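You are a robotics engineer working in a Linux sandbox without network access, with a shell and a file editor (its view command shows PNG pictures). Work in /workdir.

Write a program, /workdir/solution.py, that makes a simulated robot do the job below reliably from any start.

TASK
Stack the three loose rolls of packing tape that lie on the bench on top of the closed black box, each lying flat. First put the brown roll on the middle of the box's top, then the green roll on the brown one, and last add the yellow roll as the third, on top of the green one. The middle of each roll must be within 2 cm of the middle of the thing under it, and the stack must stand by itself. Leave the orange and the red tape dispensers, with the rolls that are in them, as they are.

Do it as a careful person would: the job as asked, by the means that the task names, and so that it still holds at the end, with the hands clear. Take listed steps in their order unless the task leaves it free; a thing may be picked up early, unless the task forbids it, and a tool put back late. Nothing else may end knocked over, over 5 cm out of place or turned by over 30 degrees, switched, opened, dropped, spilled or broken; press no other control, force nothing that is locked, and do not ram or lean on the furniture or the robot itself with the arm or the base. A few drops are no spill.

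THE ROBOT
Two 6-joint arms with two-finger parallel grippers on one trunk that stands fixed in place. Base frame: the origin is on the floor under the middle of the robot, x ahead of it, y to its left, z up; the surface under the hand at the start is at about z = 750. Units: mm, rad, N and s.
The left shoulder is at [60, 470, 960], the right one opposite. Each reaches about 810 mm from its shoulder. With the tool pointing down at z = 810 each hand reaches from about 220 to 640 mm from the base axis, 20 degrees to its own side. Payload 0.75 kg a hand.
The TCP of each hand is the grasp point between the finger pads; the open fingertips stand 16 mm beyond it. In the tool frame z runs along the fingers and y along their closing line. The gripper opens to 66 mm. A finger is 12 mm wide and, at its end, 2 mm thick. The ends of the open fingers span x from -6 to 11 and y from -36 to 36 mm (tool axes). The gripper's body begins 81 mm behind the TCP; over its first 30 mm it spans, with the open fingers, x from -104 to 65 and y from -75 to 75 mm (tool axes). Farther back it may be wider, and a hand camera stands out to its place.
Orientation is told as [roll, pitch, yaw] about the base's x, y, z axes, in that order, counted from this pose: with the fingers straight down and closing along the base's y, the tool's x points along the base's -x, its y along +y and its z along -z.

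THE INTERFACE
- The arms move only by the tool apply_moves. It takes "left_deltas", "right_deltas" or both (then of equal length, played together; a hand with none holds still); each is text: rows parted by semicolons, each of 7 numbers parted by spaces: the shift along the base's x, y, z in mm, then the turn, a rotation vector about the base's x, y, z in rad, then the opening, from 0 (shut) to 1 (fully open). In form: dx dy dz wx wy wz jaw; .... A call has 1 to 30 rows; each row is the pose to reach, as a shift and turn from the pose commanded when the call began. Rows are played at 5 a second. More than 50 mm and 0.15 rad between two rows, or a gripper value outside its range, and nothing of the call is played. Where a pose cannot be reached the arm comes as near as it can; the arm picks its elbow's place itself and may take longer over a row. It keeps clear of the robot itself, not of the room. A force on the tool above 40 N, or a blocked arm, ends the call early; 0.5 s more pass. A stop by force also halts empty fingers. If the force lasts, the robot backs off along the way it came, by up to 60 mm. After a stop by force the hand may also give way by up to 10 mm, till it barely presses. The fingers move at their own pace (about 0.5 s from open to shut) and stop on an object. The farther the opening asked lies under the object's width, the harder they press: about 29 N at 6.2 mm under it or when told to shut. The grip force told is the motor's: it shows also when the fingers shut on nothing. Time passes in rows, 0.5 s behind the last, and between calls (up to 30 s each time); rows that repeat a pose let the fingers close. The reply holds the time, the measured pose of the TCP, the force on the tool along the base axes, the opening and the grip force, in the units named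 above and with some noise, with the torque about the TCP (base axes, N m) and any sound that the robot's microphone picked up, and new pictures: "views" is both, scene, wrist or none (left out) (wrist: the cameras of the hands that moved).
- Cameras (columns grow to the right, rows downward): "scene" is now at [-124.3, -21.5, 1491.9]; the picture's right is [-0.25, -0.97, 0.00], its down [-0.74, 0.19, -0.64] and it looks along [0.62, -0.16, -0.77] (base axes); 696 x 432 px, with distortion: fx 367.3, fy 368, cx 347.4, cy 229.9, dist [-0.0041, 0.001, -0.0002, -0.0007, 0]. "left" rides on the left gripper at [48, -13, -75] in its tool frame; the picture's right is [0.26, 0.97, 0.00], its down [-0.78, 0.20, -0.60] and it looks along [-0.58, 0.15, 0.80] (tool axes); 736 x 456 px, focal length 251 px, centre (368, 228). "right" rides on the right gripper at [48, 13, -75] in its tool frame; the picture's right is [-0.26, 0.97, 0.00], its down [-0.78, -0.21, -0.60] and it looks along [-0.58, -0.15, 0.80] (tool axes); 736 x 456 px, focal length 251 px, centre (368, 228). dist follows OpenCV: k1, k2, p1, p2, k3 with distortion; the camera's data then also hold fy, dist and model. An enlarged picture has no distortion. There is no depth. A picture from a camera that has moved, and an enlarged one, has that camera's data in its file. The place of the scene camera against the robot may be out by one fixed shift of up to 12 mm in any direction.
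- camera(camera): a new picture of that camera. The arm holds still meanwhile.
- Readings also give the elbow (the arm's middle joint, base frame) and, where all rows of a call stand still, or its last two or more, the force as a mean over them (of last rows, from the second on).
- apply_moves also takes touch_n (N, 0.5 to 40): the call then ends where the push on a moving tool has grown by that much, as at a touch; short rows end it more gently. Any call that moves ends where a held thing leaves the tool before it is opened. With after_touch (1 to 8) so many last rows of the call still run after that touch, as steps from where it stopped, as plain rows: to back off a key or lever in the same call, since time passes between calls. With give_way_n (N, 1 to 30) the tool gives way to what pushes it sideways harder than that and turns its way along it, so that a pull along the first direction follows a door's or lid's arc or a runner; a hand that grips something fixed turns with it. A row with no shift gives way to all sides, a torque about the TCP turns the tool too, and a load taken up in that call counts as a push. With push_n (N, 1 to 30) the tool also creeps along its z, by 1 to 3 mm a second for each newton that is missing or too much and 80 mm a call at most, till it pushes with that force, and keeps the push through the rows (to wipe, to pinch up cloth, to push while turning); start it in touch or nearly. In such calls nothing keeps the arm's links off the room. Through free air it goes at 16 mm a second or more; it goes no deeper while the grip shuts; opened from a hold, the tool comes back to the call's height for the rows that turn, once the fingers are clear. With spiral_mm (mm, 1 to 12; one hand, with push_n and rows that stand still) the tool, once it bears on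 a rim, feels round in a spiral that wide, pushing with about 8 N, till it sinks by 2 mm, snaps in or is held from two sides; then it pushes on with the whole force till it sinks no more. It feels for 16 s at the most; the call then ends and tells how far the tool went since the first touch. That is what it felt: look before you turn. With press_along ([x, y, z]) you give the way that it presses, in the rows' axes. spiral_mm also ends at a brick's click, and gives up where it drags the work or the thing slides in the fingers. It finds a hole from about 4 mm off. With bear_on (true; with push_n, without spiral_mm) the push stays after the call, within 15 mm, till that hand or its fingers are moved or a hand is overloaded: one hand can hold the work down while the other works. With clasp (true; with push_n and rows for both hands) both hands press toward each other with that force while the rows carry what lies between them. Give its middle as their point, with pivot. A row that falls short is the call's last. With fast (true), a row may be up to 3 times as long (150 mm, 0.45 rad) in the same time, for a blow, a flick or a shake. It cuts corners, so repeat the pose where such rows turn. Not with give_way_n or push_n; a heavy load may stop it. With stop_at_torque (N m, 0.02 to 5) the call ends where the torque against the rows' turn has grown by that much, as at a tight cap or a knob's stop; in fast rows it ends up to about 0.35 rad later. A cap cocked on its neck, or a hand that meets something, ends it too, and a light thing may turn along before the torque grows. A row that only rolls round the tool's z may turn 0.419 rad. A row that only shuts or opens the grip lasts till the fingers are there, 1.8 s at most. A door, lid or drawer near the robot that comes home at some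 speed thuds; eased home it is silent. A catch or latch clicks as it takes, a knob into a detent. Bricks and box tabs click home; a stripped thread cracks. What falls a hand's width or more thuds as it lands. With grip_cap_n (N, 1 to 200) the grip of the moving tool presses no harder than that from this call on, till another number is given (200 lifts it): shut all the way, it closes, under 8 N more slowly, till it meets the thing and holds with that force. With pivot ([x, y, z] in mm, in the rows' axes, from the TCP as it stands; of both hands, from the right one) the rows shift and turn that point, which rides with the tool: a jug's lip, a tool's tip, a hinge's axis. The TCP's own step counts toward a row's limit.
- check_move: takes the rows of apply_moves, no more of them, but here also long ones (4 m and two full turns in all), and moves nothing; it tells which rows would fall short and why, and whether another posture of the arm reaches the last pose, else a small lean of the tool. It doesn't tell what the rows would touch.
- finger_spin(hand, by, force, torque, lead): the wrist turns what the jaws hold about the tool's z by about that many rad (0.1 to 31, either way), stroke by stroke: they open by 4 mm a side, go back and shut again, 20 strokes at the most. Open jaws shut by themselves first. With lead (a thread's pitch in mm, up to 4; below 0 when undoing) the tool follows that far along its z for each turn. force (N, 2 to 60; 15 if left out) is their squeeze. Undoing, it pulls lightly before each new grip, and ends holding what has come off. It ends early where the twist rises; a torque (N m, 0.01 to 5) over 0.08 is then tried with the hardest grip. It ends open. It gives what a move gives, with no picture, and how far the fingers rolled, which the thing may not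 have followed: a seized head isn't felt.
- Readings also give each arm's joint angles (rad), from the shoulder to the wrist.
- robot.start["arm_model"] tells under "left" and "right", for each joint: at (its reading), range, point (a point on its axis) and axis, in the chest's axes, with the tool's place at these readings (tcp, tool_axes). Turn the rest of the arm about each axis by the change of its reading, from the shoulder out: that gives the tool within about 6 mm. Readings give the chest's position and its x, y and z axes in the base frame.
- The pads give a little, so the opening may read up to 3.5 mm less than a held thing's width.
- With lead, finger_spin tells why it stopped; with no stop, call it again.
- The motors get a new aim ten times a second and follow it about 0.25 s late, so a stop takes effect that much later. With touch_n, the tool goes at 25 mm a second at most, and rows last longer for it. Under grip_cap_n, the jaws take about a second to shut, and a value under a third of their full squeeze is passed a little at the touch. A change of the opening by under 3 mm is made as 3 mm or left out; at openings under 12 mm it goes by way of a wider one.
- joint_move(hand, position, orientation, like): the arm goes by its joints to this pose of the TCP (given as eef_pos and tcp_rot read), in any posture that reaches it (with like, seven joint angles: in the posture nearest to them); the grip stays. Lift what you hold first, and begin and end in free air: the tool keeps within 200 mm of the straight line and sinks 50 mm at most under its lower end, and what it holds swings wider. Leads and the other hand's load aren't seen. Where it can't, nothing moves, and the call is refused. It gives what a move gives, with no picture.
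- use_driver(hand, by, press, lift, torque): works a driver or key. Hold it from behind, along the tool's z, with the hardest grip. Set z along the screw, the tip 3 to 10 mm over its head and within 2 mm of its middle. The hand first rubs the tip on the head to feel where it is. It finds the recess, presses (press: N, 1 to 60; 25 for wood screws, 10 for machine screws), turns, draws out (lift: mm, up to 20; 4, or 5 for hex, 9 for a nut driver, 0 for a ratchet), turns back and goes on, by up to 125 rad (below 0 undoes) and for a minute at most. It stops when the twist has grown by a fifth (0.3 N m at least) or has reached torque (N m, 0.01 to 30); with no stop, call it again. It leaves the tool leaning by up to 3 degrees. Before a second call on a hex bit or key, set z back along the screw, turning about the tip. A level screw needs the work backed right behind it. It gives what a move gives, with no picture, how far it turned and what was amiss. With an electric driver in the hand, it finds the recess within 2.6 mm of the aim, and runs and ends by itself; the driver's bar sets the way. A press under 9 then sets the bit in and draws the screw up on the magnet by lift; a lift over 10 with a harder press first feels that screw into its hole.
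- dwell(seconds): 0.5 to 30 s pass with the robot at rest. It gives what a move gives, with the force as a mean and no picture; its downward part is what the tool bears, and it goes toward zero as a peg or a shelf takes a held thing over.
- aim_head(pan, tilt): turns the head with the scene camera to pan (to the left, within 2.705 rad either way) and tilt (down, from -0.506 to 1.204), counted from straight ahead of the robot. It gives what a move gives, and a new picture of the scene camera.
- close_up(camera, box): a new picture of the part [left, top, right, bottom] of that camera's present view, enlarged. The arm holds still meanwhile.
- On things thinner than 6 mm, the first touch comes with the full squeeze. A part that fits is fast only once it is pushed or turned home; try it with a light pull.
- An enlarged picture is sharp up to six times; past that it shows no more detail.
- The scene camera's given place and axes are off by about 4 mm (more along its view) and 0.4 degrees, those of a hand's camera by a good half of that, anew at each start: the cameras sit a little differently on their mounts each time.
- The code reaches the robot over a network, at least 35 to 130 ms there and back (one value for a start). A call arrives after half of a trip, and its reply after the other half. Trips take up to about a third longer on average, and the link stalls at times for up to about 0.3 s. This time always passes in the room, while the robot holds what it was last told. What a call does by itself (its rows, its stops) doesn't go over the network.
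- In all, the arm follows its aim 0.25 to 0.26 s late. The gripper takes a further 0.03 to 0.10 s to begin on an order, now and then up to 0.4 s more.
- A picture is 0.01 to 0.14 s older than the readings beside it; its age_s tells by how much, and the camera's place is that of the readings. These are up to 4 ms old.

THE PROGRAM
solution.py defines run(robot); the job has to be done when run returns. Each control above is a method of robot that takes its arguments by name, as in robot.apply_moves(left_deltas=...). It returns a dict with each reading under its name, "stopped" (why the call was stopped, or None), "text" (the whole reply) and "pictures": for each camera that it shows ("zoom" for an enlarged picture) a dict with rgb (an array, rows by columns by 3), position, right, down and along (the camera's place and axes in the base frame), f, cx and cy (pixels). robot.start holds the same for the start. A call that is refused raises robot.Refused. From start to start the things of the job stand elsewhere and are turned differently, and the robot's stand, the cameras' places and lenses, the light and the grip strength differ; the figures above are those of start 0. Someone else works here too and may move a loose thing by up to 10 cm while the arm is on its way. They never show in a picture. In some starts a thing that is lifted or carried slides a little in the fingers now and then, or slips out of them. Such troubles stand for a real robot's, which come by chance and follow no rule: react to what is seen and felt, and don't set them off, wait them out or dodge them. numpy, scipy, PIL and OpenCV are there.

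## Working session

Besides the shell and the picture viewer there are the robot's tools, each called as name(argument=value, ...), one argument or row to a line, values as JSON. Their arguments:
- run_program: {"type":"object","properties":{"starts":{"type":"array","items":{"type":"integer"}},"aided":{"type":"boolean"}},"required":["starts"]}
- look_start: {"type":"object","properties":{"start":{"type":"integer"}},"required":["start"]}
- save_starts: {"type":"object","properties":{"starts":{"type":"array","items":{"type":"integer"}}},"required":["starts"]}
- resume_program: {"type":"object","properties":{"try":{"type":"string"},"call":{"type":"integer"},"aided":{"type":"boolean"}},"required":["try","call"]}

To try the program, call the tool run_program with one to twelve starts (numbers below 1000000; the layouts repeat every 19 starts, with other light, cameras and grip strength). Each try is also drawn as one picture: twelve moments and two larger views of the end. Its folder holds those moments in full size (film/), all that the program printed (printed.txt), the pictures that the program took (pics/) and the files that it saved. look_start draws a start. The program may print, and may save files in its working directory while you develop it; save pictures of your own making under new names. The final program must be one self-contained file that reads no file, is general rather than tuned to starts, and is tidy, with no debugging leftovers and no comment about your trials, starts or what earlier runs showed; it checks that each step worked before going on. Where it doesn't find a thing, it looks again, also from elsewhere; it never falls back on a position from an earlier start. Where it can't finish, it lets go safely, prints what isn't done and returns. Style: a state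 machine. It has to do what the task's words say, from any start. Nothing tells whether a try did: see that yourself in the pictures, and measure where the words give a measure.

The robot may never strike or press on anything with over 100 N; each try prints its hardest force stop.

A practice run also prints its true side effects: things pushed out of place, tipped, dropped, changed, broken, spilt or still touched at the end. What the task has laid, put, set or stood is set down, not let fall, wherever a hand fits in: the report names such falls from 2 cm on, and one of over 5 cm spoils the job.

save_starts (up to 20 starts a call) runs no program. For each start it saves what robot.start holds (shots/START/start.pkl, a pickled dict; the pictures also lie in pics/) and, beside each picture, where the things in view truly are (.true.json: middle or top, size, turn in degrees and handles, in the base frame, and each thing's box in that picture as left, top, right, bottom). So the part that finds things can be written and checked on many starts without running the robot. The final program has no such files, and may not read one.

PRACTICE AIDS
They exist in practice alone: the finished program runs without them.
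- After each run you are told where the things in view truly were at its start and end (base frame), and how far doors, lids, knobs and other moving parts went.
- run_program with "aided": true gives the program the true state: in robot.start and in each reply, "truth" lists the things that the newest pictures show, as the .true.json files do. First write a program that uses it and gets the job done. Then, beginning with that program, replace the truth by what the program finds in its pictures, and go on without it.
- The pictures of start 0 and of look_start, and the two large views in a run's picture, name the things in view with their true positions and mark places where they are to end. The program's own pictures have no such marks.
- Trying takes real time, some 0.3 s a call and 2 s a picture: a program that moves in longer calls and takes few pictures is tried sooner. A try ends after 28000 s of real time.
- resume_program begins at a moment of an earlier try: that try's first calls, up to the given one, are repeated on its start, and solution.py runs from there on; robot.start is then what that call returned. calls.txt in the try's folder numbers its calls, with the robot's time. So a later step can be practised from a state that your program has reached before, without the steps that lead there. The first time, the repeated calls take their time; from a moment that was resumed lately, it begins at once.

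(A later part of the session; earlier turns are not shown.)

```bash
cd /workdir; ls; cat build.sh; wc -l src/*.py; cat src/head.py src/vision.py
```

```text
__pycache__
an1.py
build.sh
core.py
drop.py
ev.sh
good_v1.py
mont.py
moved.py
nv.sh
pics
runs
scores.py
sheet.py
shots
solution.py
src
src_v1
start0
stats.py
t1.py
t2.py
t3.py
t4.py
t5.py
tri.py
x.py
#!/bin/bash
cd /workdir; cat src/head.py src/vision.py src/hand.py src/world.py src/job.py > core.py
if [ "$1" = final ]; then cp core.py solution.py; else cat core.py src/dev.py $1 > solution.py; fi
python3 -m py_compile solution.py
  105 src/aided.py
   45 src/dev.py
  176 src/hand.py
   89 src/head.py
  350 src/job.py
  343 src/vision.py
  252 src/world.py
 1360 total
"""Stack the brown, the green and the yellow roll of tape on the black box.

A roll is wider than the jaws, so it is taken by its wall: one finger in the hole, one outside.
Things are found by fitting their known shapes to the edges and colours of the pictures. The
scene camera surveys the bench and guides a roll onto the stack; the hand's camera guides the
grip and watches the roll in the fingers. Lengths are in mm, angles in rad.
"""

from dataclasses import dataclass

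import cv2
import numpy as np
from scipy.spatial.transform import Rotation

UP = np.array([0.0, 0.0, 1.0])

# The things of the job.
ORDER = ("brown", "green", "yellow")
ROLL_RADIUS = {"brown": 51.3, "green": 53.3, "yellow": 51.2}
ROLL_HEIGHT, HOLE_RADIUS, CORE_RADIUS = 48.0, 38.2, 41.1
BOX_WIDTH, BOX_HEIGHT = 128.2, 100.0
BENCH_Z = 750.0
BENCH_X, BENCH_Y = (200.0, 820.0), (-700.0, 650.0)

# Ranges of hue (degrees) and saturation after white balance; "hub" is a dispenser's plastic.
PAINTS = {"brown": (12, 34, 0.27, 1.0), "green": (100, 165, 0.15, 1.0),
          "yellow": (47, 72, 0.40, 1.0), "hub": (-20, 40, 0.65, 1.0)}

# The robot.
SHOULDER = {"left": np.array([60.0, 470.0, 960.0]), "right": np.array([60.0, -470.0, 960.0])}
PARKED = {"left": np.array([300.0, 400.0, 1060.0, 0, 0, 0]), "right": np.array([300.0, -460.0, 1060.0, 0, 0, 0])}
UPPER_ARM, FOREARM, HAND_LENGTH = 306.0, 300.0, 200.0
EASY_REACH, FULL_REACH = 535.0, 590.0       # from the shoulder to the wrist
PLATE_X, PLATE_Z = 185.0, 835.0             # the front edge of the plate that the arms stand on
FINGERS_DOWN = np.diag([-1.0, 1.0, -1.0])
FULL_OPENING = 66.0
SINK_LAG, RISE_LAG = 7.0, 12.0              # how far joint friction keeps the hand behind its command
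BEARING_LAG = 15.0                          # further behind than this, the hand bears on something

# How the job is done.
GRIP_OPENING, RELEASE_OPENING = 44.0, 50.0
GRIP_DEPTH = 20.0                           # of the TCP under the roll's face
LOOK_BACK, READY_BACK = 105.0, 52.0         # stops on the way to a grip
HOVER_GAP = 38.0
CLUTTER_HEIGHT = 80.0
AIM_TOLERANCE, STACK_TOLERANCE = 6.0, 13.0
THINNEST_WALL, THICKEST_WALL = 7.0, 27.0    # the opening of fingers that hold a roll
HOPELESS = 80.0                             # a cost above which a hand pose is not tried
MOST_SETBACKS = 14


def unit(v):
    return v / np.linalg.norm(v, axis=-1, keepdims=True)


def dot(a, b):
    return (a * b).sum(-1)


def heading(angle):
    return np.stack([np.cos(angle), np.sin(angle), 0 * angle], -1)


def apart(a, b):
    """The level distance between points or poses."""
    return np.linalg.norm(a[..., :2] - b[..., :2], axis=-1)


def turn_between(a, b):
    """The shortest turn that takes the unit vector a to b, as a rotation vector."""
    axis = np.cross(a, b)
    sine = np.linalg.norm(axis, axis=-1, keepdims=True)
    return axis / np.maximum(sine, 1e-9) * np.arctan2(sine, dot(a, b)[..., None])


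def shifted(pose, shift):
    return np.r_[pose[:3] + shift, pose[3:]]


def grid(x_range, y_range, step, z):
    x, y = np.meshgrid(np.arange(*x_range, step), np.arange(*y_range, step))
    return np.stack([x, y, np.full(x.shape, float(z))], -1)


def combine(places, turns):
    """Every place with every turn, as poses."""
    return np.hstack([np.repeat(places, len(turns), 0), np.tile(turns, (len(places), 1))])


# ---------------------------------------------------------------- pictures

class View:
    """One picture with its camera: projection, colours and edges."""

    def __init__(self, picture, white=None):
        self.rgb = np.asarray(picture["rgb"], np.float32)
        self.height, self.width = self.rgb.shape[:2]
        self.position = np.array(picture["position"], float)
        self.axes = np.array([picture[k] for k in ("right", "down", "along")], float)
        self.focal = np.array([picture["f"], picture.get("fy", picture["f"])], float)
        self.centre = np.array([picture["cx"], picture["cy"]], float)
        self.dist = picture.get("dist")
        self.white = self.bench_colour() if white is None else white
        balanced = cv2.GaussianBlur(self.rgb, (0, 0), 1.0) / self.white.astype(np.float32)
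        hue, self.saturation, self.value = np.moveaxis(cv2.cvtColor(balanced, cv2.COLOR_RGB2HSV), 2, 0)
        self.hue = (hue + 60) % 360 - 60
        self.light = self.white.mean() * float(np.percentile(self.value, 80))
        self.clear_to = np.full(self.value.shape, 5000, np.float32)     # the depth to which each pixel sees
        self._fields, self._paints = {}, {}

    def bench_colour(self):
        """The colour cast of the light and the camera, from the pale surface in view."""
        colours = self.colours(grid(BENCH_X, BENCH_Y, 12, BENCH_Z))
        high, low = colours.max(1), colours.min(1)
        pale = colours[(high < 245) & (low > 60) & (low > 0.7 * high)]
        return np.median(pale / pale.mean(1, keepdims=True), 0) if len(pale) > 50 else np.ones(3)

    def project(self, points):
        local = (points - self.position) @ self.axes.T
        xy = local[..., :2] / np.maximum(local[..., 2:], 5)
        if self.dist is not None:
            k1, k2, p1, p2, k3 = self.dist
            x, y = xy[..., 0], xy[..., 1]
            r2 = np.minimum(x * x + y * y, 4)
            gain = 1 + r2 * (k1 + r2 * (k2 + r2 * k3))
            xy = np.stack([x * gain + 2 * p1 * x * y + p2 * (r2 + 2 * x * x),
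                           y * gain + p1 * (r2 + 2 * y * y) + 2 * p2 * x * y], -1)
        return xy * self.focal + self.centre - 0.5

    def depth(self, points):
        return (points - self.position) @ self.axes[2]

    def scale(self, point):
        """Pixels to a millimetre at a point."""
        return self.focal[0] / max(self.depth(point), 20)

    def contains(self, pixels):
        return np.all((pixels >= 2) & (pixels < [self.width - 3, self.height - 3]), -1)

    def shows(self, points, pixels):
        return self.contains(pixels) & (self.depth(points) < self.sample(self.clear_to, pixels)[..., 0])

    @staticmethod
    def sample(image, pixels):
        flat = pixels.reshape(-1, 2).astype(np.float32)
        padded = np.resize(flat, (len(flat) // 1024 + 1, 1024, 2))
        values = cv2.remap(image, padded, None, cv2.INTER_LINEAR, borderMode=cv2.BORDER_REPLICATE)
        return values.reshape(len(padded) * 1024, -1)[:len(flat)].reshape(*pixels.shape[:-1], -1)

    def colours(self, points):
        pixels = self.project(points)
        return self.sample(self.rgb, pixels)[self.contains(pixels)]

    def paint(self, name):
        """1 where the picture has this colour, else 0."""
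        if name not in self._paints:
            if name == "black":
                mask = (self.value < 0.27 * self.light) & (self.saturation * self.value < 11)
            else:
                hue_from, hue_to, least, most = PAINTS[name]
                mask = ((self.hue > hue_from) & (self.hue < hue_to) & (self.saturation > least)
                        & (self.saturation <= most) & (self.saturation * self.value > 7))
            self._paints[name] = mask.astype(np.float32)
        return self._paints[name]

    def share(self, name, points, weights=1.0):
        """The share of the points in view that have this colour."""
        pixels = self.project(points)
        weights = weights * self.shows(points, pixels)
        return (self.sample(self.paint(name), pixels)[..., 0] * weights).sum(-1) / (weights.sum(-1) + 1)

    def edge_field(self, blur):
        """The direction of the edges as (cos 2a, sin 2a), of a length near 1 on a clear edge."""
        blur = float(np.clip(2 ** (round(2 * np.log2(blur)) / 2), 0.7, 16))
        if blur not in self._fields:
            red, green, blue = np.moveaxis(np.log(self.rgb + 24), 2, 0)
            channels = np.dstack([(red + green + blue) / 3, red - green, (red + green) / 2 - blue])
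            smooth = cv2.GaussianBlur(channels, (0, 0), max(0.7, blur / 2))
            gx, gy = cv2.Sobel(smooth, cv2.CV_32F, 1, 0) / 8, cv2.Sobel(smooth, cv2.CV_32F, 0, 1) / 8
            xx, yy, xy = dot(gx, gx), dot(gy, gy), dot(gx, gy)
            faint = (0.05 / max(1.0, blur / 2)) ** 2
            field = np.dstack([xx - yy, 2 * xy]) / (xx + yy + faint)[..., None]
            self._fields[blur] = cv2.GaussianBlur(field, (0, 0), blur / 2)
        return self._fields[blur]

    def outline(self, points):
        """A mask of what a convex body with these corners covers."""
        mask = np.zeros((self.height, self.width), np.uint8)
        return cv2.fillConvexPoly(mask, cv2.convexHull(self.project(points).astype(np.int32)), 1) > 0

    def hide_body(self, points, beyond=0.0):
        """Leave out of all fits what lies within the body's outline and beyond this depth."""
        mask = self.outline(points)
        self.clear_to[mask] = np.minimum(self.clear_to[mask], beyond)

    def hide_balls(self, centres, radii):
        for centre, radius in zip(centres, radii):
            cv2.circle(self.clear_to, [int(v) for v in self.project(centre)], int(radius * self.scale(centre)), 0, -1)

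    def hide_fingers(self):
        self.clear_to[cv2.erode(self.paint("black"), np.ones((7, 7), np.uint8)) > 0] = 0


# ---------------------------------------------------------------- shapes

class Roll:
    """A roll of tape. Its pose is its middle and its axis; if covered, only its tread shows."""

    def __init__(self, colour, covered=False):
        self.colour, self.radius, self.covered = colour, ROLL_RADIUS[colour], covered

    @staticmethod
    def frame(poses, eye):
        """For each pose two radial directions, the first toward the eye, and the axis toward the eye."""
        to_eye = eye - poses[:, :3]
        axis = unit(poses[:, 3:])
        axis = axis * np.where(dot(axis, to_eye) < 0, -1, 1)[:, None]
        near = unit(to_eye - axis * dot(axis, to_eye)[:, None] + 1e-6)
        return np.stack([near, np.cross(axis, near), axis], 1), dot(to_eye, near)[:, None], dot(to_eye, axis)[:, None]

    def rings(self, poses, eye, rings, count):
        """Points on rings, each given by its radius and its height over the middle."""
        around = heading((np.arange(count) + 0.5) * 2 * np.pi / count)
        local = np.vstack([radius * around + height * UP for radius, height in rings])
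        return poses[:, None, :3] + local @ self.frame(poses, eye)[0]

    def facing(self, poses, eye, count):
        """Round the roll: where the face, the tread and the hole's far rim can be seen."""
        _, eye_out, eye_up = self.frame(poses, eye)
        turn = (np.arange(count) + 0.5) * 2 * np.pi / count
        face = (eye_up > ROLL_HEIGHT / 2 + 0 * turn) & (not self.covered)
        tread = eye_out * np.cos(turn) > self.radius
        part = ROLL_HEIGHT / (eye_up + ROLL_HEIGHT / 2)
        at_face = np.hypot(HOLE_RADIUS * np.cos(turn) * (1 - part) + eye_out * part,
                           HOLE_RADIUS * np.sin(turn) * (1 - part))
        return 1.0 * face, 1.0 * tread, 1.0 * (face & (at_face < HOLE_RADIUS - 2))

    def edges(self, poses, eye, count):
        """Points on the edges, the edges' directions there, and how much each point counts."""
        half = ROLL_HEIGHT / 2
        basis, eye_out, _ = self.frame(poses, eye)
        face, tread, through = self.facing(poses, eye, count)
        circles = self.rings(poses, eye, [(HOLE_RADIUS, half), (CORE_RADIUS, half), (self.radius, half),
                                          (self.radius, -half), (HOLE_RADIUS, -half)], count)
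        axis = basis[:, None, 2]
        heights = np.linspace(-0.8, 0.8, max(3, count // 8))[None, :, None] * half
        graze = np.arccos(np.minimum(self.radius / eye_out, 1))
        flanks = np.hstack([poses[:, None, :3] + self.radius * heading(sign * graze) @ basis + heights * axis
                            for sign in (-1, 1)])
        along = np.cross(axis, circles - poses[:, None, :3]) / self.radius
        return (np.hstack([circles, flanks]), np.hstack([along, np.broadcast_to(axis, flanks.shape)]),
                np.hstack([face, face, np.maximum(face, tread), tread, 0.5 * through,
                           np.broadcast_to(graze > 0.65, flanks.shape[:2])]))

    def painted(self, poses, eye):
        """Points on the tape, and how much each counts."""
        face, tread, _ = self.facing(poses, eye, 16)
        rings = [(46.0, ROLL_HEIGHT / 2), (self.radius, 14.0), (self.radius, -14.0)]
        return self.rings(poses, eye, rings, 16), np.hstack([face, tread, tread])

    def corners(self, pose, margin=0.0):
        rings = [(self.radius + margin, sign * (ROLL_HEIGHT / 2 + margin)) for sign in (-1, 1)]
        return self.rings(pose[None], pose[:3] + [1.0, 2.0, 3.0], rings, 24)[0]

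    def distance(self, pose, points):
        offset = points - pose[:3]
        height = offset @ pose[3:]
        outward = np.sqrt(np.maximum(dot(offset, offset) - height ** 2, 0))
        return solid_distance(outward - self.radius, np.abs(height) - ROLL_HEIGHT / 2)

    def looks_right(self, view, pose):
        """Whether it has its own colour, and no dispenser's hub in its hole."""
        points, weights = self.painted(pose[None], view.position)
        shares = {colour: view.share(colour, points, weights)[0] for colour in ORDER}
        hub = view.share("hub", self.rings(pose[None], view.position, [(33.0, ROLL_HEIGHT / 2)], 32))[0]
        return shares[self.colour] >= max(0.15, *shares.values()) and (self.covered or hub < 0.35)


class Box:
    """The upright box. Its pose is the middle of its top and its turn."""

    colour = "black"

    @staticmethod
    def walls(poses, eye):
        normals = [heading(poses[:, 3] + k * np.pi / 2)[:, None] for k in range(4)]
        return normals, [dot(eye - poses[:, None, :3], normal) > BOX_WIDTH / 2 for normal in normals]

    def edges(self, poses, eye, count):
        along = np.linspace(-0.85, 0.85, max(3, count // 4))[None, :, None]
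        top, drop = poses[:, None, :3], BOX_HEIGHT * UP
        normals, facing = self.walls(poses, eye)
        parts = []
        for k in range(4):
            out, across = normals[k], normals[(k + 1) % 4]
            rim = top + BOX_WIDTH / 2 * (out + along * across)
            post = top + BOX_WIDTH / 2 * (out + across) - drop * (1 + along) / 2
            parts += [(rim, across, np.where(facing[k], 0.4, 1.0)), (rim - drop, across, 0.7 * facing[k]),
                      (post, UP, 0.7 * (facing[k] != facing[(k + 1) % 4]))]
        return (np.hstack([p for p, _, _ in parts]),
                np.hstack([np.broadcast_to(d, p.shape) for p, d, _ in parts]),
                np.hstack([np.broadcast_to(w, p.shape[:2]) for p, _, w in parts]))

    def painted(self, poses, eye):
        a, b = (g.reshape(1, -1, 1) for g in np.meshgrid([-0.8, 0, 0.8], [-0.8, 0, 0.8]))
        top = poses[:, None, :3]
        normals, facing = self.walls(poses, eye)
        points = [top + BOX_WIDTH / 2 * (n + a * np.cross(UP, n)) - BOX_HEIGHT * UP * (1 + b) / 2 for n in normals]
        points.append(top + BOX_WIDTH / 2 * (a * normals[0] + b * normals[1]))
        return np.hstack(points), np.repeat(np.hstack(facing + [np.ones((len(poses), 1))]), 9, 1)

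    @staticmethod
    def corners(pose, margin=0.0):
        top = pose[:3] + (BOX_WIDTH / 2 + margin) * np.sqrt(2) * heading(pose[3] + np.pi * np.arange(0.25, 2, 0.5))
        return np.vstack([top + margin * UP, top - (BOX_HEIGHT + margin) * UP])

    @staticmethod
    def distance(pose, points):
        offset = points - pose[:3]
        sides = [np.abs(offset @ heading(pose[3] + k * np.pi / 2)) - BOX_WIDTH / 2 for k in (0, 1)]
        return solid_distance(*sides, offset[..., 2])

    def looks_right(self, view, pose):
        return view.share("black", *self.painted(pose[None], view.position))[0] > 0.4


def solid_distance(*beyond):
    """The distance from a solid, given how far a point lies beyond each of its square-set faces."""
    beyond = np.array(beyond)
    return np.linalg.norm(np.maximum(beyond, 0), axis=0) + np.minimum(beyond.max(0), 0)


# ---------------------------------------------------------------- fitting shapes to pictures

def edge_pixels(view, shape, poses, count):
    """Where a shape's edges fall in a picture: pixels, unit normals and weights."""
    points, directions, weights = shape.edges(poses, view.position, count)
    pixels = view.project(points)
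    run = unit(view.project(points + directions) - pixels + 1e-9)
    return pixels, np.stack([-run[..., 1], run[..., 0]], -1), weights * view.shows(points, pixels)


def edge_score(view, shape, poses, blur, count):
    """How well the edges of each pose agree with the picture, from about 0 to 1."""
    pixels, normals, weights = edge_pixels(view, shape, poses, count)
    field = view.sample(view.edge_field(blur), pixels)
    nx, ny = normals[..., 0], normals[..., 1]
    agreement = field[..., 0] * (nx * nx - ny * ny) + field[..., 1] * 2 * nx * ny
    return dot(agreement, weights) / (weights.sum(1) + 0.2 * count)


def in_batches(function, poses):
    return np.concatenate([function(poses[start:start + 1000]) for start in range(0, len(poses), 1000)])


def paint_score(view, shape, poses):
    return in_batches(lambda some: view.share(shape.colour, *shape.painted(some, view.position)), poses)


def merit(view, shape, poses, blur, count):
    edges = in_batches(lambda some: edge_score(view, shape, some, blur, count), poses)
    return edges + 0.25 * paint_score(view, shape, poses)


def snap(view, shape, pose, guess, spread):
    """Draw a nearly right pose onto the edges, held lightly toward the guess."""
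    pose = pose.copy()
    scale = view.scale(pose[:3])
    smooth = cv2.GaussianBlur(view.rgb, (0, 0), max(0.7, 0.25 * scale))
    nudges = np.where(np.arange(len(pose)) < 3, 0.2, 0.004)
    for width in np.array([2.0, 1.5, 1.5, 1.0, 1.0]) * max(scale, 1.2):
        pixels, normals, weights = edge_pixels(view, shape, np.vstack([pose, pose + np.diag(nudges)]), 72)
        offsets = np.linspace(-width, width, 21)
        across = normals[0][:, None]
        probe = pixels[0][:, None] + offsets[:, None] * across
        contrast = np.linalg.norm(view.sample(smooth, probe + 0.6 * across)
                                  - view.sample(smooth, probe - 0.6 * across), axis=2)
        miss, strength = offsets[contrast.argmax(1)], contrast.max(1)
        trust = weights[0] * (strength > 4) * strength / (strength + 8) * (1 - (miss / width) ** 2)
        trust /= max(scale, 1.0) ** 2
        slopes = dot(pixels[1:] - pixels[0], normals[0]).T / nudges
        normal = slopes.T @ (slopes * trust[:, None]) + np.diag(spread ** -2.0)
        pose += np.linalg.solve(normal, slopes.T @ (trust * miss) + (guess - pose) / spread ** 2)
    return pose


def fit(view, shape, guess, spread, tries=2000):
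    """The pose near the guess that suits the picture best, and the score of its edges."""
    random = np.random.default_rng(0)
    spread = np.array(spread, float)
    scale = view.scale(guess[:3])
    stride = np.minimum(spread, np.where(np.arange(len(guess)) < 3, 5.0, 0.08))

    def ranked(poses, blur, count):
        stray = (((poses - guess) / spread) ** 2).sum(1)
        return poses[np.argsort(0.004 * stray - merit(view, shape, poses, blur * scale, count))]

    poses = ranked(np.vstack([guess, guess + spread * random.normal(size=(tries, len(guess)))]), 4.0, 20)
    for blur, shrink in ((2.8, 0.8), (2.0, 0.6), (2.0, 0.4), (1.4, 0.3), (1.0, 0.2)):
        best = poses[:20]
        poses = ranked(np.vstack([best, *(best + shrink * stride * random.normal(size=(15, *best.shape)))]), blur, 28)
    pose = ranked(np.array([snap(view, shape, pose, guess, spread) for pose in poses[[0, 3, 9]]]), 0.7, 72)[0]
    if isinstance(shape, Roll):
        pose[3:] = unit(pose[3:])
    return pose, edge_score(view, shape, pose[None], 0.7 * scale, 72)[0]


def measure(view, shape, guess, spread, least=0.4, tries=2000):
    """The shape's pose near the guess, or None if the picture doesn't show it there."""
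    pose, score = fit(view, shape, guess, spread, tries)
    return pose if score >= least and shape.looks_right(view, pose) else None


def candidates(view, shape, places, turns, most):
    """The likeliest poses of a shape among all these places and turns, well apart."""
    places = places[view.contains(view.project(places))]
    if not len(places):
        return []
    scale = view.scale(places.mean(0))
    nearby = cv2.blur(view.paint(shape.colour), (int(110 * scale) + 1,) * 2)
    poses = combine(places[view.sample(nearby, view.project(places))[:, 0] > 0.08], turns)
    if len(poses):
        poses = poses[paint_score(view, shape, poses) > 0.3]
    if len(poses):
        poses = poses[np.argsort(-merit(view, shape, poses, 4.0 * scale, 20))]
    found = []
    while len(poses) and len(found) < most:
        found.append(poses[0])
        poses = poses[apart(poses, poses[0]) > 35]
    return found
```

```bash
cd /workdir; cat src/hand.py src/world.py
```

```text
# ---------------------------------------------------------------- the hand and the arm
# A hand pose is the TCP, the tool's lean from straight down (a level rotation vector) and its yaw.
# A grip is the pose of a roll in the tool's frame.

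def tool_axes(poses):
    lean = np.concatenate([poses[..., 3:5], 0 * poses[..., 5:]], -1)
    return (Rotation.from_rotvec(lean) * Rotation.from_rotvec(poses[..., 5:] * UP)).as_matrix() @ FINGERS_DOWN


def hand_pose(hand, position, axes):
    """The pose with these axes, its yaw counted so that the wrist never has to pass its stop."""
    lean = turn_between(-UP, axes[..., 2])
    level = Rotation.from_rotvec(-lean).as_matrix() @ axes @ FINGERS_DOWN
    outward = position - HAND_LENGTH * axes[..., 2] - SHOULDER[hand]
    bearing = np.arctan2(outward[..., 1], outward[..., 0])
    yaw = bearing + (np.arctan2(level[..., 1, 0], level[..., 0, 0]) - bearing + np.pi) % (2 * np.pi) - np.pi
    return np.concatenate([position, lean[..., :2], yaw[..., None]], -1)


def wall_grip(colour, side, lean):
    """The grip on a roll's wall, with the roll to one side and the fingers leaning along the wall."""
    axis = np.array([-np.sin(lean), 0, -np.cos(lean)])
    wall = np.array([-2.5, side * (HOLE_RADIUS + ROLL_RADIUS[colour]) / 2, 0])
    return np.r_[-wall - axis * (ROLL_HEIGHT / 2 - GRIP_DEPTH * np.cos(lean)), axis]


def tilt_of(roll):
    return np.arccos(min(abs(roll[5]), 1))


def grip_on(pose, roll):
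    axes = tool_axes(pose)
    return np.r_[(roll[:3] - pose[:3]) @ axes, roll[3:] @ axes]


def roll_in(pose, grip):
    axes = tool_axes(pose)
    return np.r_[pose[:3] + axes @ grip[:3], axes @ grip[3:]]


def pose_for(hand, grip, roll, like, spin=0.0):
    """The hand pose nearest to `like` that has this grip on the roll, then spun about the roll's axis."""
    axes = tool_axes(like)
    turn = Rotation.from_rotvec(np.multiply.outer(spin, roll[3:])) * Rotation.from_rotvec(
        turn_between(axes @ grip[3:], roll[3:]))
    axes = turn.as_matrix() @ axes
    return hand_pose(hand, roll[:3] - axes @ grip[:3], axes)


def backed_off(poses, distance):
    return np.concatenate([poses[..., :3] - distance * tool_axes(poses)[..., 2], poses[..., 3:]], -1)


def raised(poses, height):
    return poses + [0, 0, height, 0, 0, 0]


def limbs(hand, poses):
    """The wrist's place, its distance from the shoulder, and the directions of forearm and elbow axis."""
    wrist = poses[..., :3] - HAND_LENGTH * tool_axes(poses)[..., 2]
    outward = wrist - SHOULDER[hand]
    reach = np.linalg.norm(outward, axis=-1)
    bend = np.arccos(np.minimum((reach ** 2 + FOREARM ** 2 - UPPER_ARM ** 2) / (2 * reach * FOREARM), 1))
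    slope = (np.arcsin(outward[..., 2] / reach) - bend)[..., None]
    level = unit(outward * [1, 1, 0])
    return wrist, reach, level * np.cos(slope) + UP * np.sin(slope), np.cross(UP, level)


def excess(value, limit, scale):
    return (np.maximum(value - limit, 0) / scale) ** 2


def strain(hand, poses):
    """A cost that grows as the arm nears its full reach, a joint's stop or a straight wrist."""
    axes = tool_axes(poses)
    fingers = axes[..., 2]
    wrist, reach, forearm, elbow_axis = limbs(hand, poses)
    wrist_axis = unit(np.cross(forearm, fingers) + 1e-9)
    pitch = np.arccos(np.clip(dot(forearm, fingers), -1, 1))
    twist = np.arccos(np.clip(dot(wrist_axis, elbow_axis), -1, 1))
    spin = np.arccos(np.clip(dot(wrist_axis, axes[..., 1]), -1, 1))
    elbow_rise = (wrist - FOREARM * forearm - SHOULDER[hand])[..., 2]
    return (excess(reach, EASY_REACH, 22) + excess(reach, FULL_REACH - 12, 2) + excess(-reach, -240, 15)
            + excess(-elbow_rise, -75, 5) + excess(pitch, 1.95, 0.04) + excess(-pitch, -0.5, 0.08)
            + excess(twist, 1.2, 0.2) + excess(spin, 2.4, 0.1) + 0.12 * spin ** 2)


def within_reach(hand, pose):
    """The pose, drawn level toward the shoulder as far as the arm needs."""
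    outward = limbs(hand, pose)[0] - SHOULDER[hand]
    most = np.sqrt(max((FULL_REACH - 10) ** 2 - outward[2] ** 2, 0))
    return shifted(pose, -unit(outward * [1, 1, 0]) * max(np.linalg.norm(outward[:2]) - most, 0))


def hand_balls(hand, poses, opening, load=None):
    """Balls that cover the fingers, the gripper, the forearm and any load: their centres and radii."""
    eye = -13 if hand == "left" else 13
    balls = [(2, side * (opening / 2 + out), z, radius) for side in (-1, 1)
             for out, z, radius in ((2, 10, 6), (5, -5, 9), (9, -20, 13), (15, -40, 19), (15, -64, 21))]
    balls += [(0, y, -106, 27) for y in (-52, -18, 18, 52)]
    balls += [(-84, 0, -112, 33), (-45, 0, -125, 20), (56, eye, -82, 17), (36, eye, -102, 11),
              (0, 0, -145, 35), (0, 0, -195, 42)]
    if load is not None:
        shape, grip = load
        balls += [(*corner, 8) for corner in shape.corners(grip, -7)[::2]]
    balls = np.array(balls, float)
    wrist, _, forearm, _ = limbs(hand, poses)
    centres = poses[..., None, :3] + balls[:, :3] @ np.swapaxes(tool_axes(poses), -1, -2)
    arm = wrist[..., None, :] - np.array([[60], [125], [190]]) * forearm[..., None, :]
    return np.concatenate([centres, arm], -2), np.r_[balls[:, 3], 42, 42, 42]


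def steps(start, stops, stride):
    """Poses from the start through the stops, no more than a stride or a small turn apart."""
    poses = []
    for stop in stops:
        way = stop - start
        count = int(np.ceil(max(np.linalg.norm(way[:3]) / stride, np.linalg.norm(way[3:]) / 0.11, 1)))
        poses += [start + way * (k + 1) / count for k in range(count)]
        start = stop
    return np.array(poses)


class Arm:
    """One arm: its last readings, and the pose that it is commanded to."""

    def __init__(self, robot, hand):
        self.robot, self.hand = robot, hand
        self.read(robot.start)
        self.command = self.pose.copy()
        self.jaw = FULL_OPENING

    def read(self, reply):
        axes = Rotation.from_euler("xyz", reply[self.hand + "_tcp_rot"]).as_matrix() @ FINGERS_DOWN
        self.pose = hand_pose(self.hand, np.array(reply[self.hand + "_eef_pos"], float), axes)
        self.opening = reply[self.hand + "_opening"]

    @property
    def lag(self):
        """How far the hand stands above its command."""
        return self.pose[2] - self.command[2]

    def move(self, stops, jaw=None, stride=35.0, **options):
        """Command the hand through the stops. False if it was stopped or fell short."""
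        self.jaw = self.jaw if jaw is None else jaw
        poses = steps(self.command, stops, stride)
        for start in range(0, len(poses), 22):
            part = poses[start:start + 22]
            part = np.vstack([part, part[-1]])
            turns = Rotation.from_matrix(tool_axes(part) @ tool_axes(self.command).T).as_rotvec()
            rows = np.c_[part[:, :3] - self.command[:3], turns, np.full(len(part), self.jaw / FULL_OPENING)]
            text = "; ".join(" ".join(f"{value:.4f}" for value in row) for row in rows)
            reply = self.robot.apply_moves(**{self.hand + "_deltas": text}, **options)
            self.read(reply)
            if reply["stopped"] or "out of reach" in reply["text"]:
                self.command = self.pose.copy()
                return False
            self.command = part[-1]
        return True

    def correct(self, *poses, **options):
        """Move on by as much as these poses lie from the measured one."""
        return self.move([self.command + pose - self.pose for pose in poses], **options)

    def set_jaw(self, opening):
        self.move([self.command], jaw=opening)

    def rise(self, height):
        return self.move([within_reach(self.hand, raised(self.pose, height + RISE_LAG))], stride=20.0)

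    def look(self):
        view = View(self.robot.camera(camera=self.hand)["pictures"][self.hand])
        view.hide_fingers()
        return view


# ---------------------------------------------------------------- what is on the bench

FLAT = UP[None]
TILTS = (0.35, 0.7, 1.1, np.pi / 2)
CELL = 4.0


@dataclass
class Bench:
    """What one survey showed, in the scene camera's reckoning."""

    box: np.ndarray
    rolls: dict                 # colour: pose, of all rolls that were found
    stacked: int                # how many of them, in their order, lie one on another on the box
    clutter: np.ndarray = None  # for each cell of the bench, the distance to anything else

    @property
    def height(self):
        return self.box[2] - BOX_HEIGHT

    def seat(self, level):
        """The pose in which the roll of this level is to lie."""
        below = self.rolls[ORDER[level - 1]] if level else self.box
        return np.r_[below[:2], self.box[2] + ROLL_HEIGHT * (level + 0.5), UP]

    def masked(self, view):
        """The view, without what the box and the stack hide in it."""
        view.hide_body(Box.corners(self.box), view.depth(self.box[:3]) + 25)
        for colour in ORDER[:self.stacked]:
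            view.hide_body(Roll(colour).corners(self.rolls[colour]), view.depth(self.rolls[colour][:3]) + 40)
        return view

    def find_roll(self, colour, view, closer, area=(BENCH_X, BENCH_Y)):
        """Look for a loose roll: flat on the bench first, then leaning, on edge or on the box.

        `closer` gives a better view of a likely place. True if the roll was found.
        """
        shape, view = Roll(colour), self.masked(view)
        flat = [(grid(*area, 6, self.height + ROLL_HEIGHT / 2), FLAT, [4, 4, 4, 0.03, 0.03, 0.001])]
        axes = [np.sin(tilt) * heading(np.arange(0, 2 * np.pi, np.pi / 9)) + np.cos(tilt) * UP for tilt in TILTS]
        odd = [(grid(*area, 10, self.height + shape.radius * np.sin(tilt) + ROLL_HEIGHT / 2 * np.cos(tilt)),
                turns, [8, 8, 10, 0.15, 0.15, 0.15]) for tilt, turns in zip(TILTS, axes)]
        odd += [(grid((-80, 81), (-80, 81), 8, ROLL_HEIGHT * (level + 0.7)) + self.box[:3],
                 np.vstack([FLAT, axes[0], axes[-1]]), [8, 8, 12, 0.15, 0.15, 0.15]) for level in range(3)]
        for searches, most in ((flat, 4), (odd, 2)):
            fits = [(*fit(view, shape, guess, spread, 500), spread) for places, turns, spread in searches
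                    for guess in candidates(view, shape, places, turns, most)]
            fits = [f for f in fits if f[1] > 0.35 and shape.looks_right(view, f[0])]
            for guess, _, spread in sorted(fits, key=lambda f: -f[1])[:3]:
                pose = measure(self.masked(closer(guess)), shape, guess, spread, 0.47, 800)
                if pose is not None:
                    self.rolls[colour] = np.r_[pose[:3], pose[3:] * (-1 if pose[5] < 0 else 1)]
                    return True
        return False

    def level_box(self, eye):
        """Set the box's distance from the camera by the flat rolls, whose edges tell it better."""
        tops = [pose[2] - ROLL_HEIGHT * (ORDER.index(colour) + 0.5) if colour in ORDER[:self.stacked]
                else pose[2] - ROLL_HEIGHT / 2 + BOX_HEIGHT for colour, pose in self.rolls.items() if pose[5] > 0.998]
        tops = [top for top in tops if abs(top - self.box[2]) < 14]
        if tops:
            self.box[:3] = eye + (self.box[:3] - eye) * (np.median(tops) - eye[2]) / (self.box[2] - eye[2])

    def map_clutter(self, view):
        """Mark the cells over which something dark or coloured stands that is not a thing of the job."""
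        known = view.outline(Box.corners(self.box, 5))
        for colour, pose in self.rolls.items():
            known |= view.outline(Roll(colour).corners(pose, 5))
        busy = (view.value < 0.3 * view.light) | ((view.saturation > 0.3) & (view.value > 40))
        busy, known = (busy & ~known).astype(np.float32), known.astype(np.float32)
        layers = [view.project(grid(BENCH_X, BENCH_Y, CELL, self.height + z)) for z in (10, 28, 46)]
        seen = np.array([view.sample(busy, pixels)[..., 0] > 0.5 for pixels in layers])
        unseen = np.array([view.sample(known, pixels)[..., 0] > 0.5 for pixels in layers])
        taken = (seen.any(0) & ((seen | unseen).sum(0) >= 2) & (seen | unseen)[0]).astype(np.uint8)
        taken = cv2.morphologyEx(taken, cv2.MORPH_OPEN, np.ones((3, 3), np.uint8))
        self.clutter = CELL * cv2.distanceTransform(1 - taken, cv2.DIST_L2, 5)

    def distance(self, points, without=None):
        """How far points are from the box, the rolls and the robot's plate."""
        distance = np.minimum(Box.distance(self.box, points),
                              solid_distance(points[..., 0] - PLATE_X, points[..., 2] - PLATE_Z))
        for colour, pose in self.rolls.items():
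            if colour != without:
                distance = np.minimum(distance, Roll(colour).distance(pose, points))
        return distance

    def clutter_distance(self, points):
        level = View.sample(self.clutter, (points[..., :2] - [BENCH_X[0], BENCH_Y[0]]) / CELL)[..., 0]
        return solid_distance(level, points[..., 2] - self.height - CLUTTER_HEIGHT)

    def crowding(self, balls, without=None):
        """A cost for each hand pose that grows as its balls come near to anything."""
        centres, radii = balls
        solid = (self.distance(centres, without) - radii).min(-1)
        clutter = (self.clutter_distance(centres) - radii).min(-1)
        floor = (centres[..., 2] - self.height - radii).min(-1)
        return (excess(-solid, -28, 10) + excess(-solid, -6, 2) + excess(-clutter, -28, 13) + excess(-floor, -8, 2))

    def in_the_way(self, level):
        """The topmost later roll that lies on the box or on the roll of this level, or None."""
        supports = [self.box] + [self.rolls[colour] + [0, 0, 20, 0, 0, 0] for colour in self.rolls if colour == ORDER[level]]
        others = [colour for colour in ORDER[level + 1:] if colour in self.rolls and any(
            apart(self.rolls[colour], below) < 85 and self.rolls[colour][2] > below[2] for below in supports)]
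        return max(others, key=lambda colour: self.rolls[colour][2], default=None)

    def free_spot(self, near, without=None):
        """A pose for a roll on the bare bench, roomy and near."""
        spots = grid((300, 560), (-400, 400), 20, self.height + ROLL_HEIGHT / 2).reshape(-1, 3)
        room = np.minimum(self.distance(spots, without), self.clutter_distance(spots))
        behind_box = (spots[:, 0] > self.box[0]) & (np.abs(spots[:, 1] - self.box[1]) < 150)
        return np.r_[spots[np.argmin(excess(-room, -125, 12) + apart(spots, near) / 150 + 3 * behind_box)], UP]


class Head:
    """The scene camera."""

    AIMS = ((-0.05, 0.88), (0.3, 0.85), (-0.4, 0.85))

    def __init__(self, robot):
        self.robot, self.view, self.aimed = robot, None, None

    def aim(self, index):
        if index != self.aimed:
            pan, tilt = self.AIMS[index]
            self.view = View(self.robot.aim_head(pan=pan, tilt=tilt)["pictures"]["scene"])
            self.aimed = index

    def close_up(self, point, half_height=85):
        """An enlarged picture round a point, at least so many mm to each side."""
        size = np.array([self.view.width, self.view.height])
        half = np.minimum(size / self.view.height * half_height * self.view.scale(point[:3]), size / 2)
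        middle = np.clip(self.view.project(point[:3]), half, size - half)
        box = [int(value) for value in np.r_[middle - half, middle + half]]
        view = View(self.robot.close_up(camera="scene", box=box)["pictures"]["zoom"], self.view.white)
        view.hide_body(np.array([[x, y, PLATE_Z] for x in (0, PLATE_X + 5) for y in (-550, 550)]), 0)
        return view

    def overview(self):
        pan = self.AIMS[self.aimed][0]
        return self.close_up(self.view.position * [1, 1, 0] + 560 * heading(np.array(pan)) + BENCH_Z * UP, 330)

    def find_stack(self, overview):
        """A bench with the box and the rolls that are stacked on it, or None."""
        places = grid((BENCH_X[0] + 40, BENCH_X[1]), BENCH_Y, 10, BENCH_Z + BOX_HEIGHT)
        for guess in candidates(overview, Box(), places, np.arange(0, np.pi / 2, np.pi / 18)[:, None], 4):
            guess, score = fit(overview, Box(), guess, [8, 8, 8, 0.1], 600)
            if score > 0.35:
                view = self.close_up(guess[:3] + 15 * UP, 140)
                box = measure(view, Box(), guess, [5, 5, 6, 0.04], 0.4)
                if box is not None:
                    stack = self.read_stack(view, box)
                    return Bench(box, dict(zip(ORDER, stack)), len(stack))
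        return None

    @staticmethod
    def read_stack(view, box):
        """The poses of the rolls that lie in their order on the box, from the bottom up."""
        unmasked = view.clear_to.copy()
        for level in (2, 1, 0):
            shape = Roll(ORDER[level])
            places = grid((-70, 71), (-70, 71), 5, ROLL_HEIGHT * (level + 0.5)) + box[:3]
            for guess in candidates(view, shape, places, FLAT, 1):
                top = measure(view, shape, guess, [4, 4, 3, 0.03, 0.03, 0.001], 0.45, 600)
                if top is None or abs(top[2] - guess[2]) > 10:
                    continue
                stack = [top]
                for colour in ORDER[:level][::-1]:
                    view.hide_body(Roll(colour).corners(stack[0], -3))
                    below = np.r_[stack[0][:3] - ROLL_HEIGHT * UP, UP]
                    stack.insert(0, measure(view, Roll(colour, True), below, [9, 9, 1, 0.005, 0.005, 0.001], 0.2))
                    if stack[0] is None:
                        break
                else:
                    return stack
                view.clear_to = unmasked.copy()
        return []


# ---------------------------------------------------------------- planning

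SPINS = np.radians(np.arange(0, 360, 10))
LEANS = np.radians([0, 12, -12, 22, -22, 33, -33, 45, -45])


@dataclass
class Plan:
    colour: str
    hand: str
    grip: np.ndarray        # the roll in the tool's frame
    pick: np.ndarray        # the hand pose for taking it
    seat: np.ndarray        # the roll's pose at its goal, as the scene camera reckons
    level: int              # the goal's level on the box, or None on the bench
    cost: float


def pick_costs(bench, hand, colour, poses):
    costs = strain(hand, poses) + 0.5 * strain(hand, raised(poses, 80)) + excess(np.hypot(*poses.T[3:5]), 0.85, 0.05)
    for back in (0, READY_BACK, LOOK_BACK):
        costs += bench.crowding(hand_balls(hand, backed_off(poses, back), GRIP_OPENING), colour) * (0.3 if back else 1)
    return costs


def place_costs(bench, hand, colour, poses, seat, eye):
    """As for a pick, and the less of the roll the scene camera would see, the higher."""
    centres, radii = hand_balls(hand, poses, RELEASE_OPENING)
    points, _, weights = Roll(colour).edges(seat[None], eye, 16)
    points = points[weights > 0.6]
    offsets = centres[:, :, None] - points
    ahead = dot(offsets, unit(eye - points))
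    blocked = ((ahead > 0) & (dot(offsets, offsets) - ahead ** 2 < radii[:, None] ** 2)).any(1).mean(1)
    return (strain(hand, raised(poses, 55)) + bench.crowding((centres, radii), colour) + excess(blocked, 0.3, 0.2))


def plan_transfer(bench, colour, seat, level, eye, failed):
    """The easiest hand and grip that can take the roll and also lay it in its seat."""
    roll = bench.rolls[colour]
    faces = [roll] if roll[5] > 0.5 else [roll, roll * [1, 1, 1, -1, -1, -1]]
    best = None
    for hand in SHOULDER:
        for side in (1, -1):
            for lean in LEANS:
                grip = wall_grip(colour, side, lean)
                picks = np.vstack([pose_for(hand, grip, face, PARKED[hand], SPINS) for face in faces])
                costs = pick_costs(bench, hand, colour, picks)
                for pose in failed:
                    costs += 3 * (np.linalg.norm((picks - pose) / [25, 25, 25, 0.3, 0.3, 0.6], axis=1) < 1)
                places = pose_for(hand, grip, seat, PARKED[hand], SPINS)
                cost = costs.min() + place_costs(bench, hand, colour, places, seat, eye).min() + (lean / 0.35) ** 2
                if best is None or cost < best.cost:
                    best = Plan(colour, hand, grip, picks[costs.argmin()], seat, level, cost)
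    return best


def route(bench, shift, arm, goal, load=None, lift=0.0):
    """Stops that lead over everything to the goal and reach it from above."""
    hand = arm.hand
    start = within_reach(hand, raised(arm.pose, lift))
    best, widest = None, -np.inf
    for height in np.arange(min(start[2], goal[2]), 1130, 20):
        first = within_reach(hand, raised(start, max(height - start[2], 0)))
        second = within_reach(hand, raised(goal, max(height - goal[2], 20)))
        centres, radii = hand_balls(hand, steps(first, [first, second], 15), max(arm.jaw, arm.opening), load)
        centres = centres - shift
        room = np.minimum(bench.distance(centres, load and load[0].colour), bench.clutter_distance(centres) + 10)
        room = (np.minimum(room, centres[..., 2] - bench.height) - radii).min()
        if room > widest:
            best, widest = [start, first, second], room
        if room > 34:
            break
    return [raised(stop, max(RISE_LAG, -arm.lag)) for stop in best] + [raised(goal, -SINK_LAG)]
```

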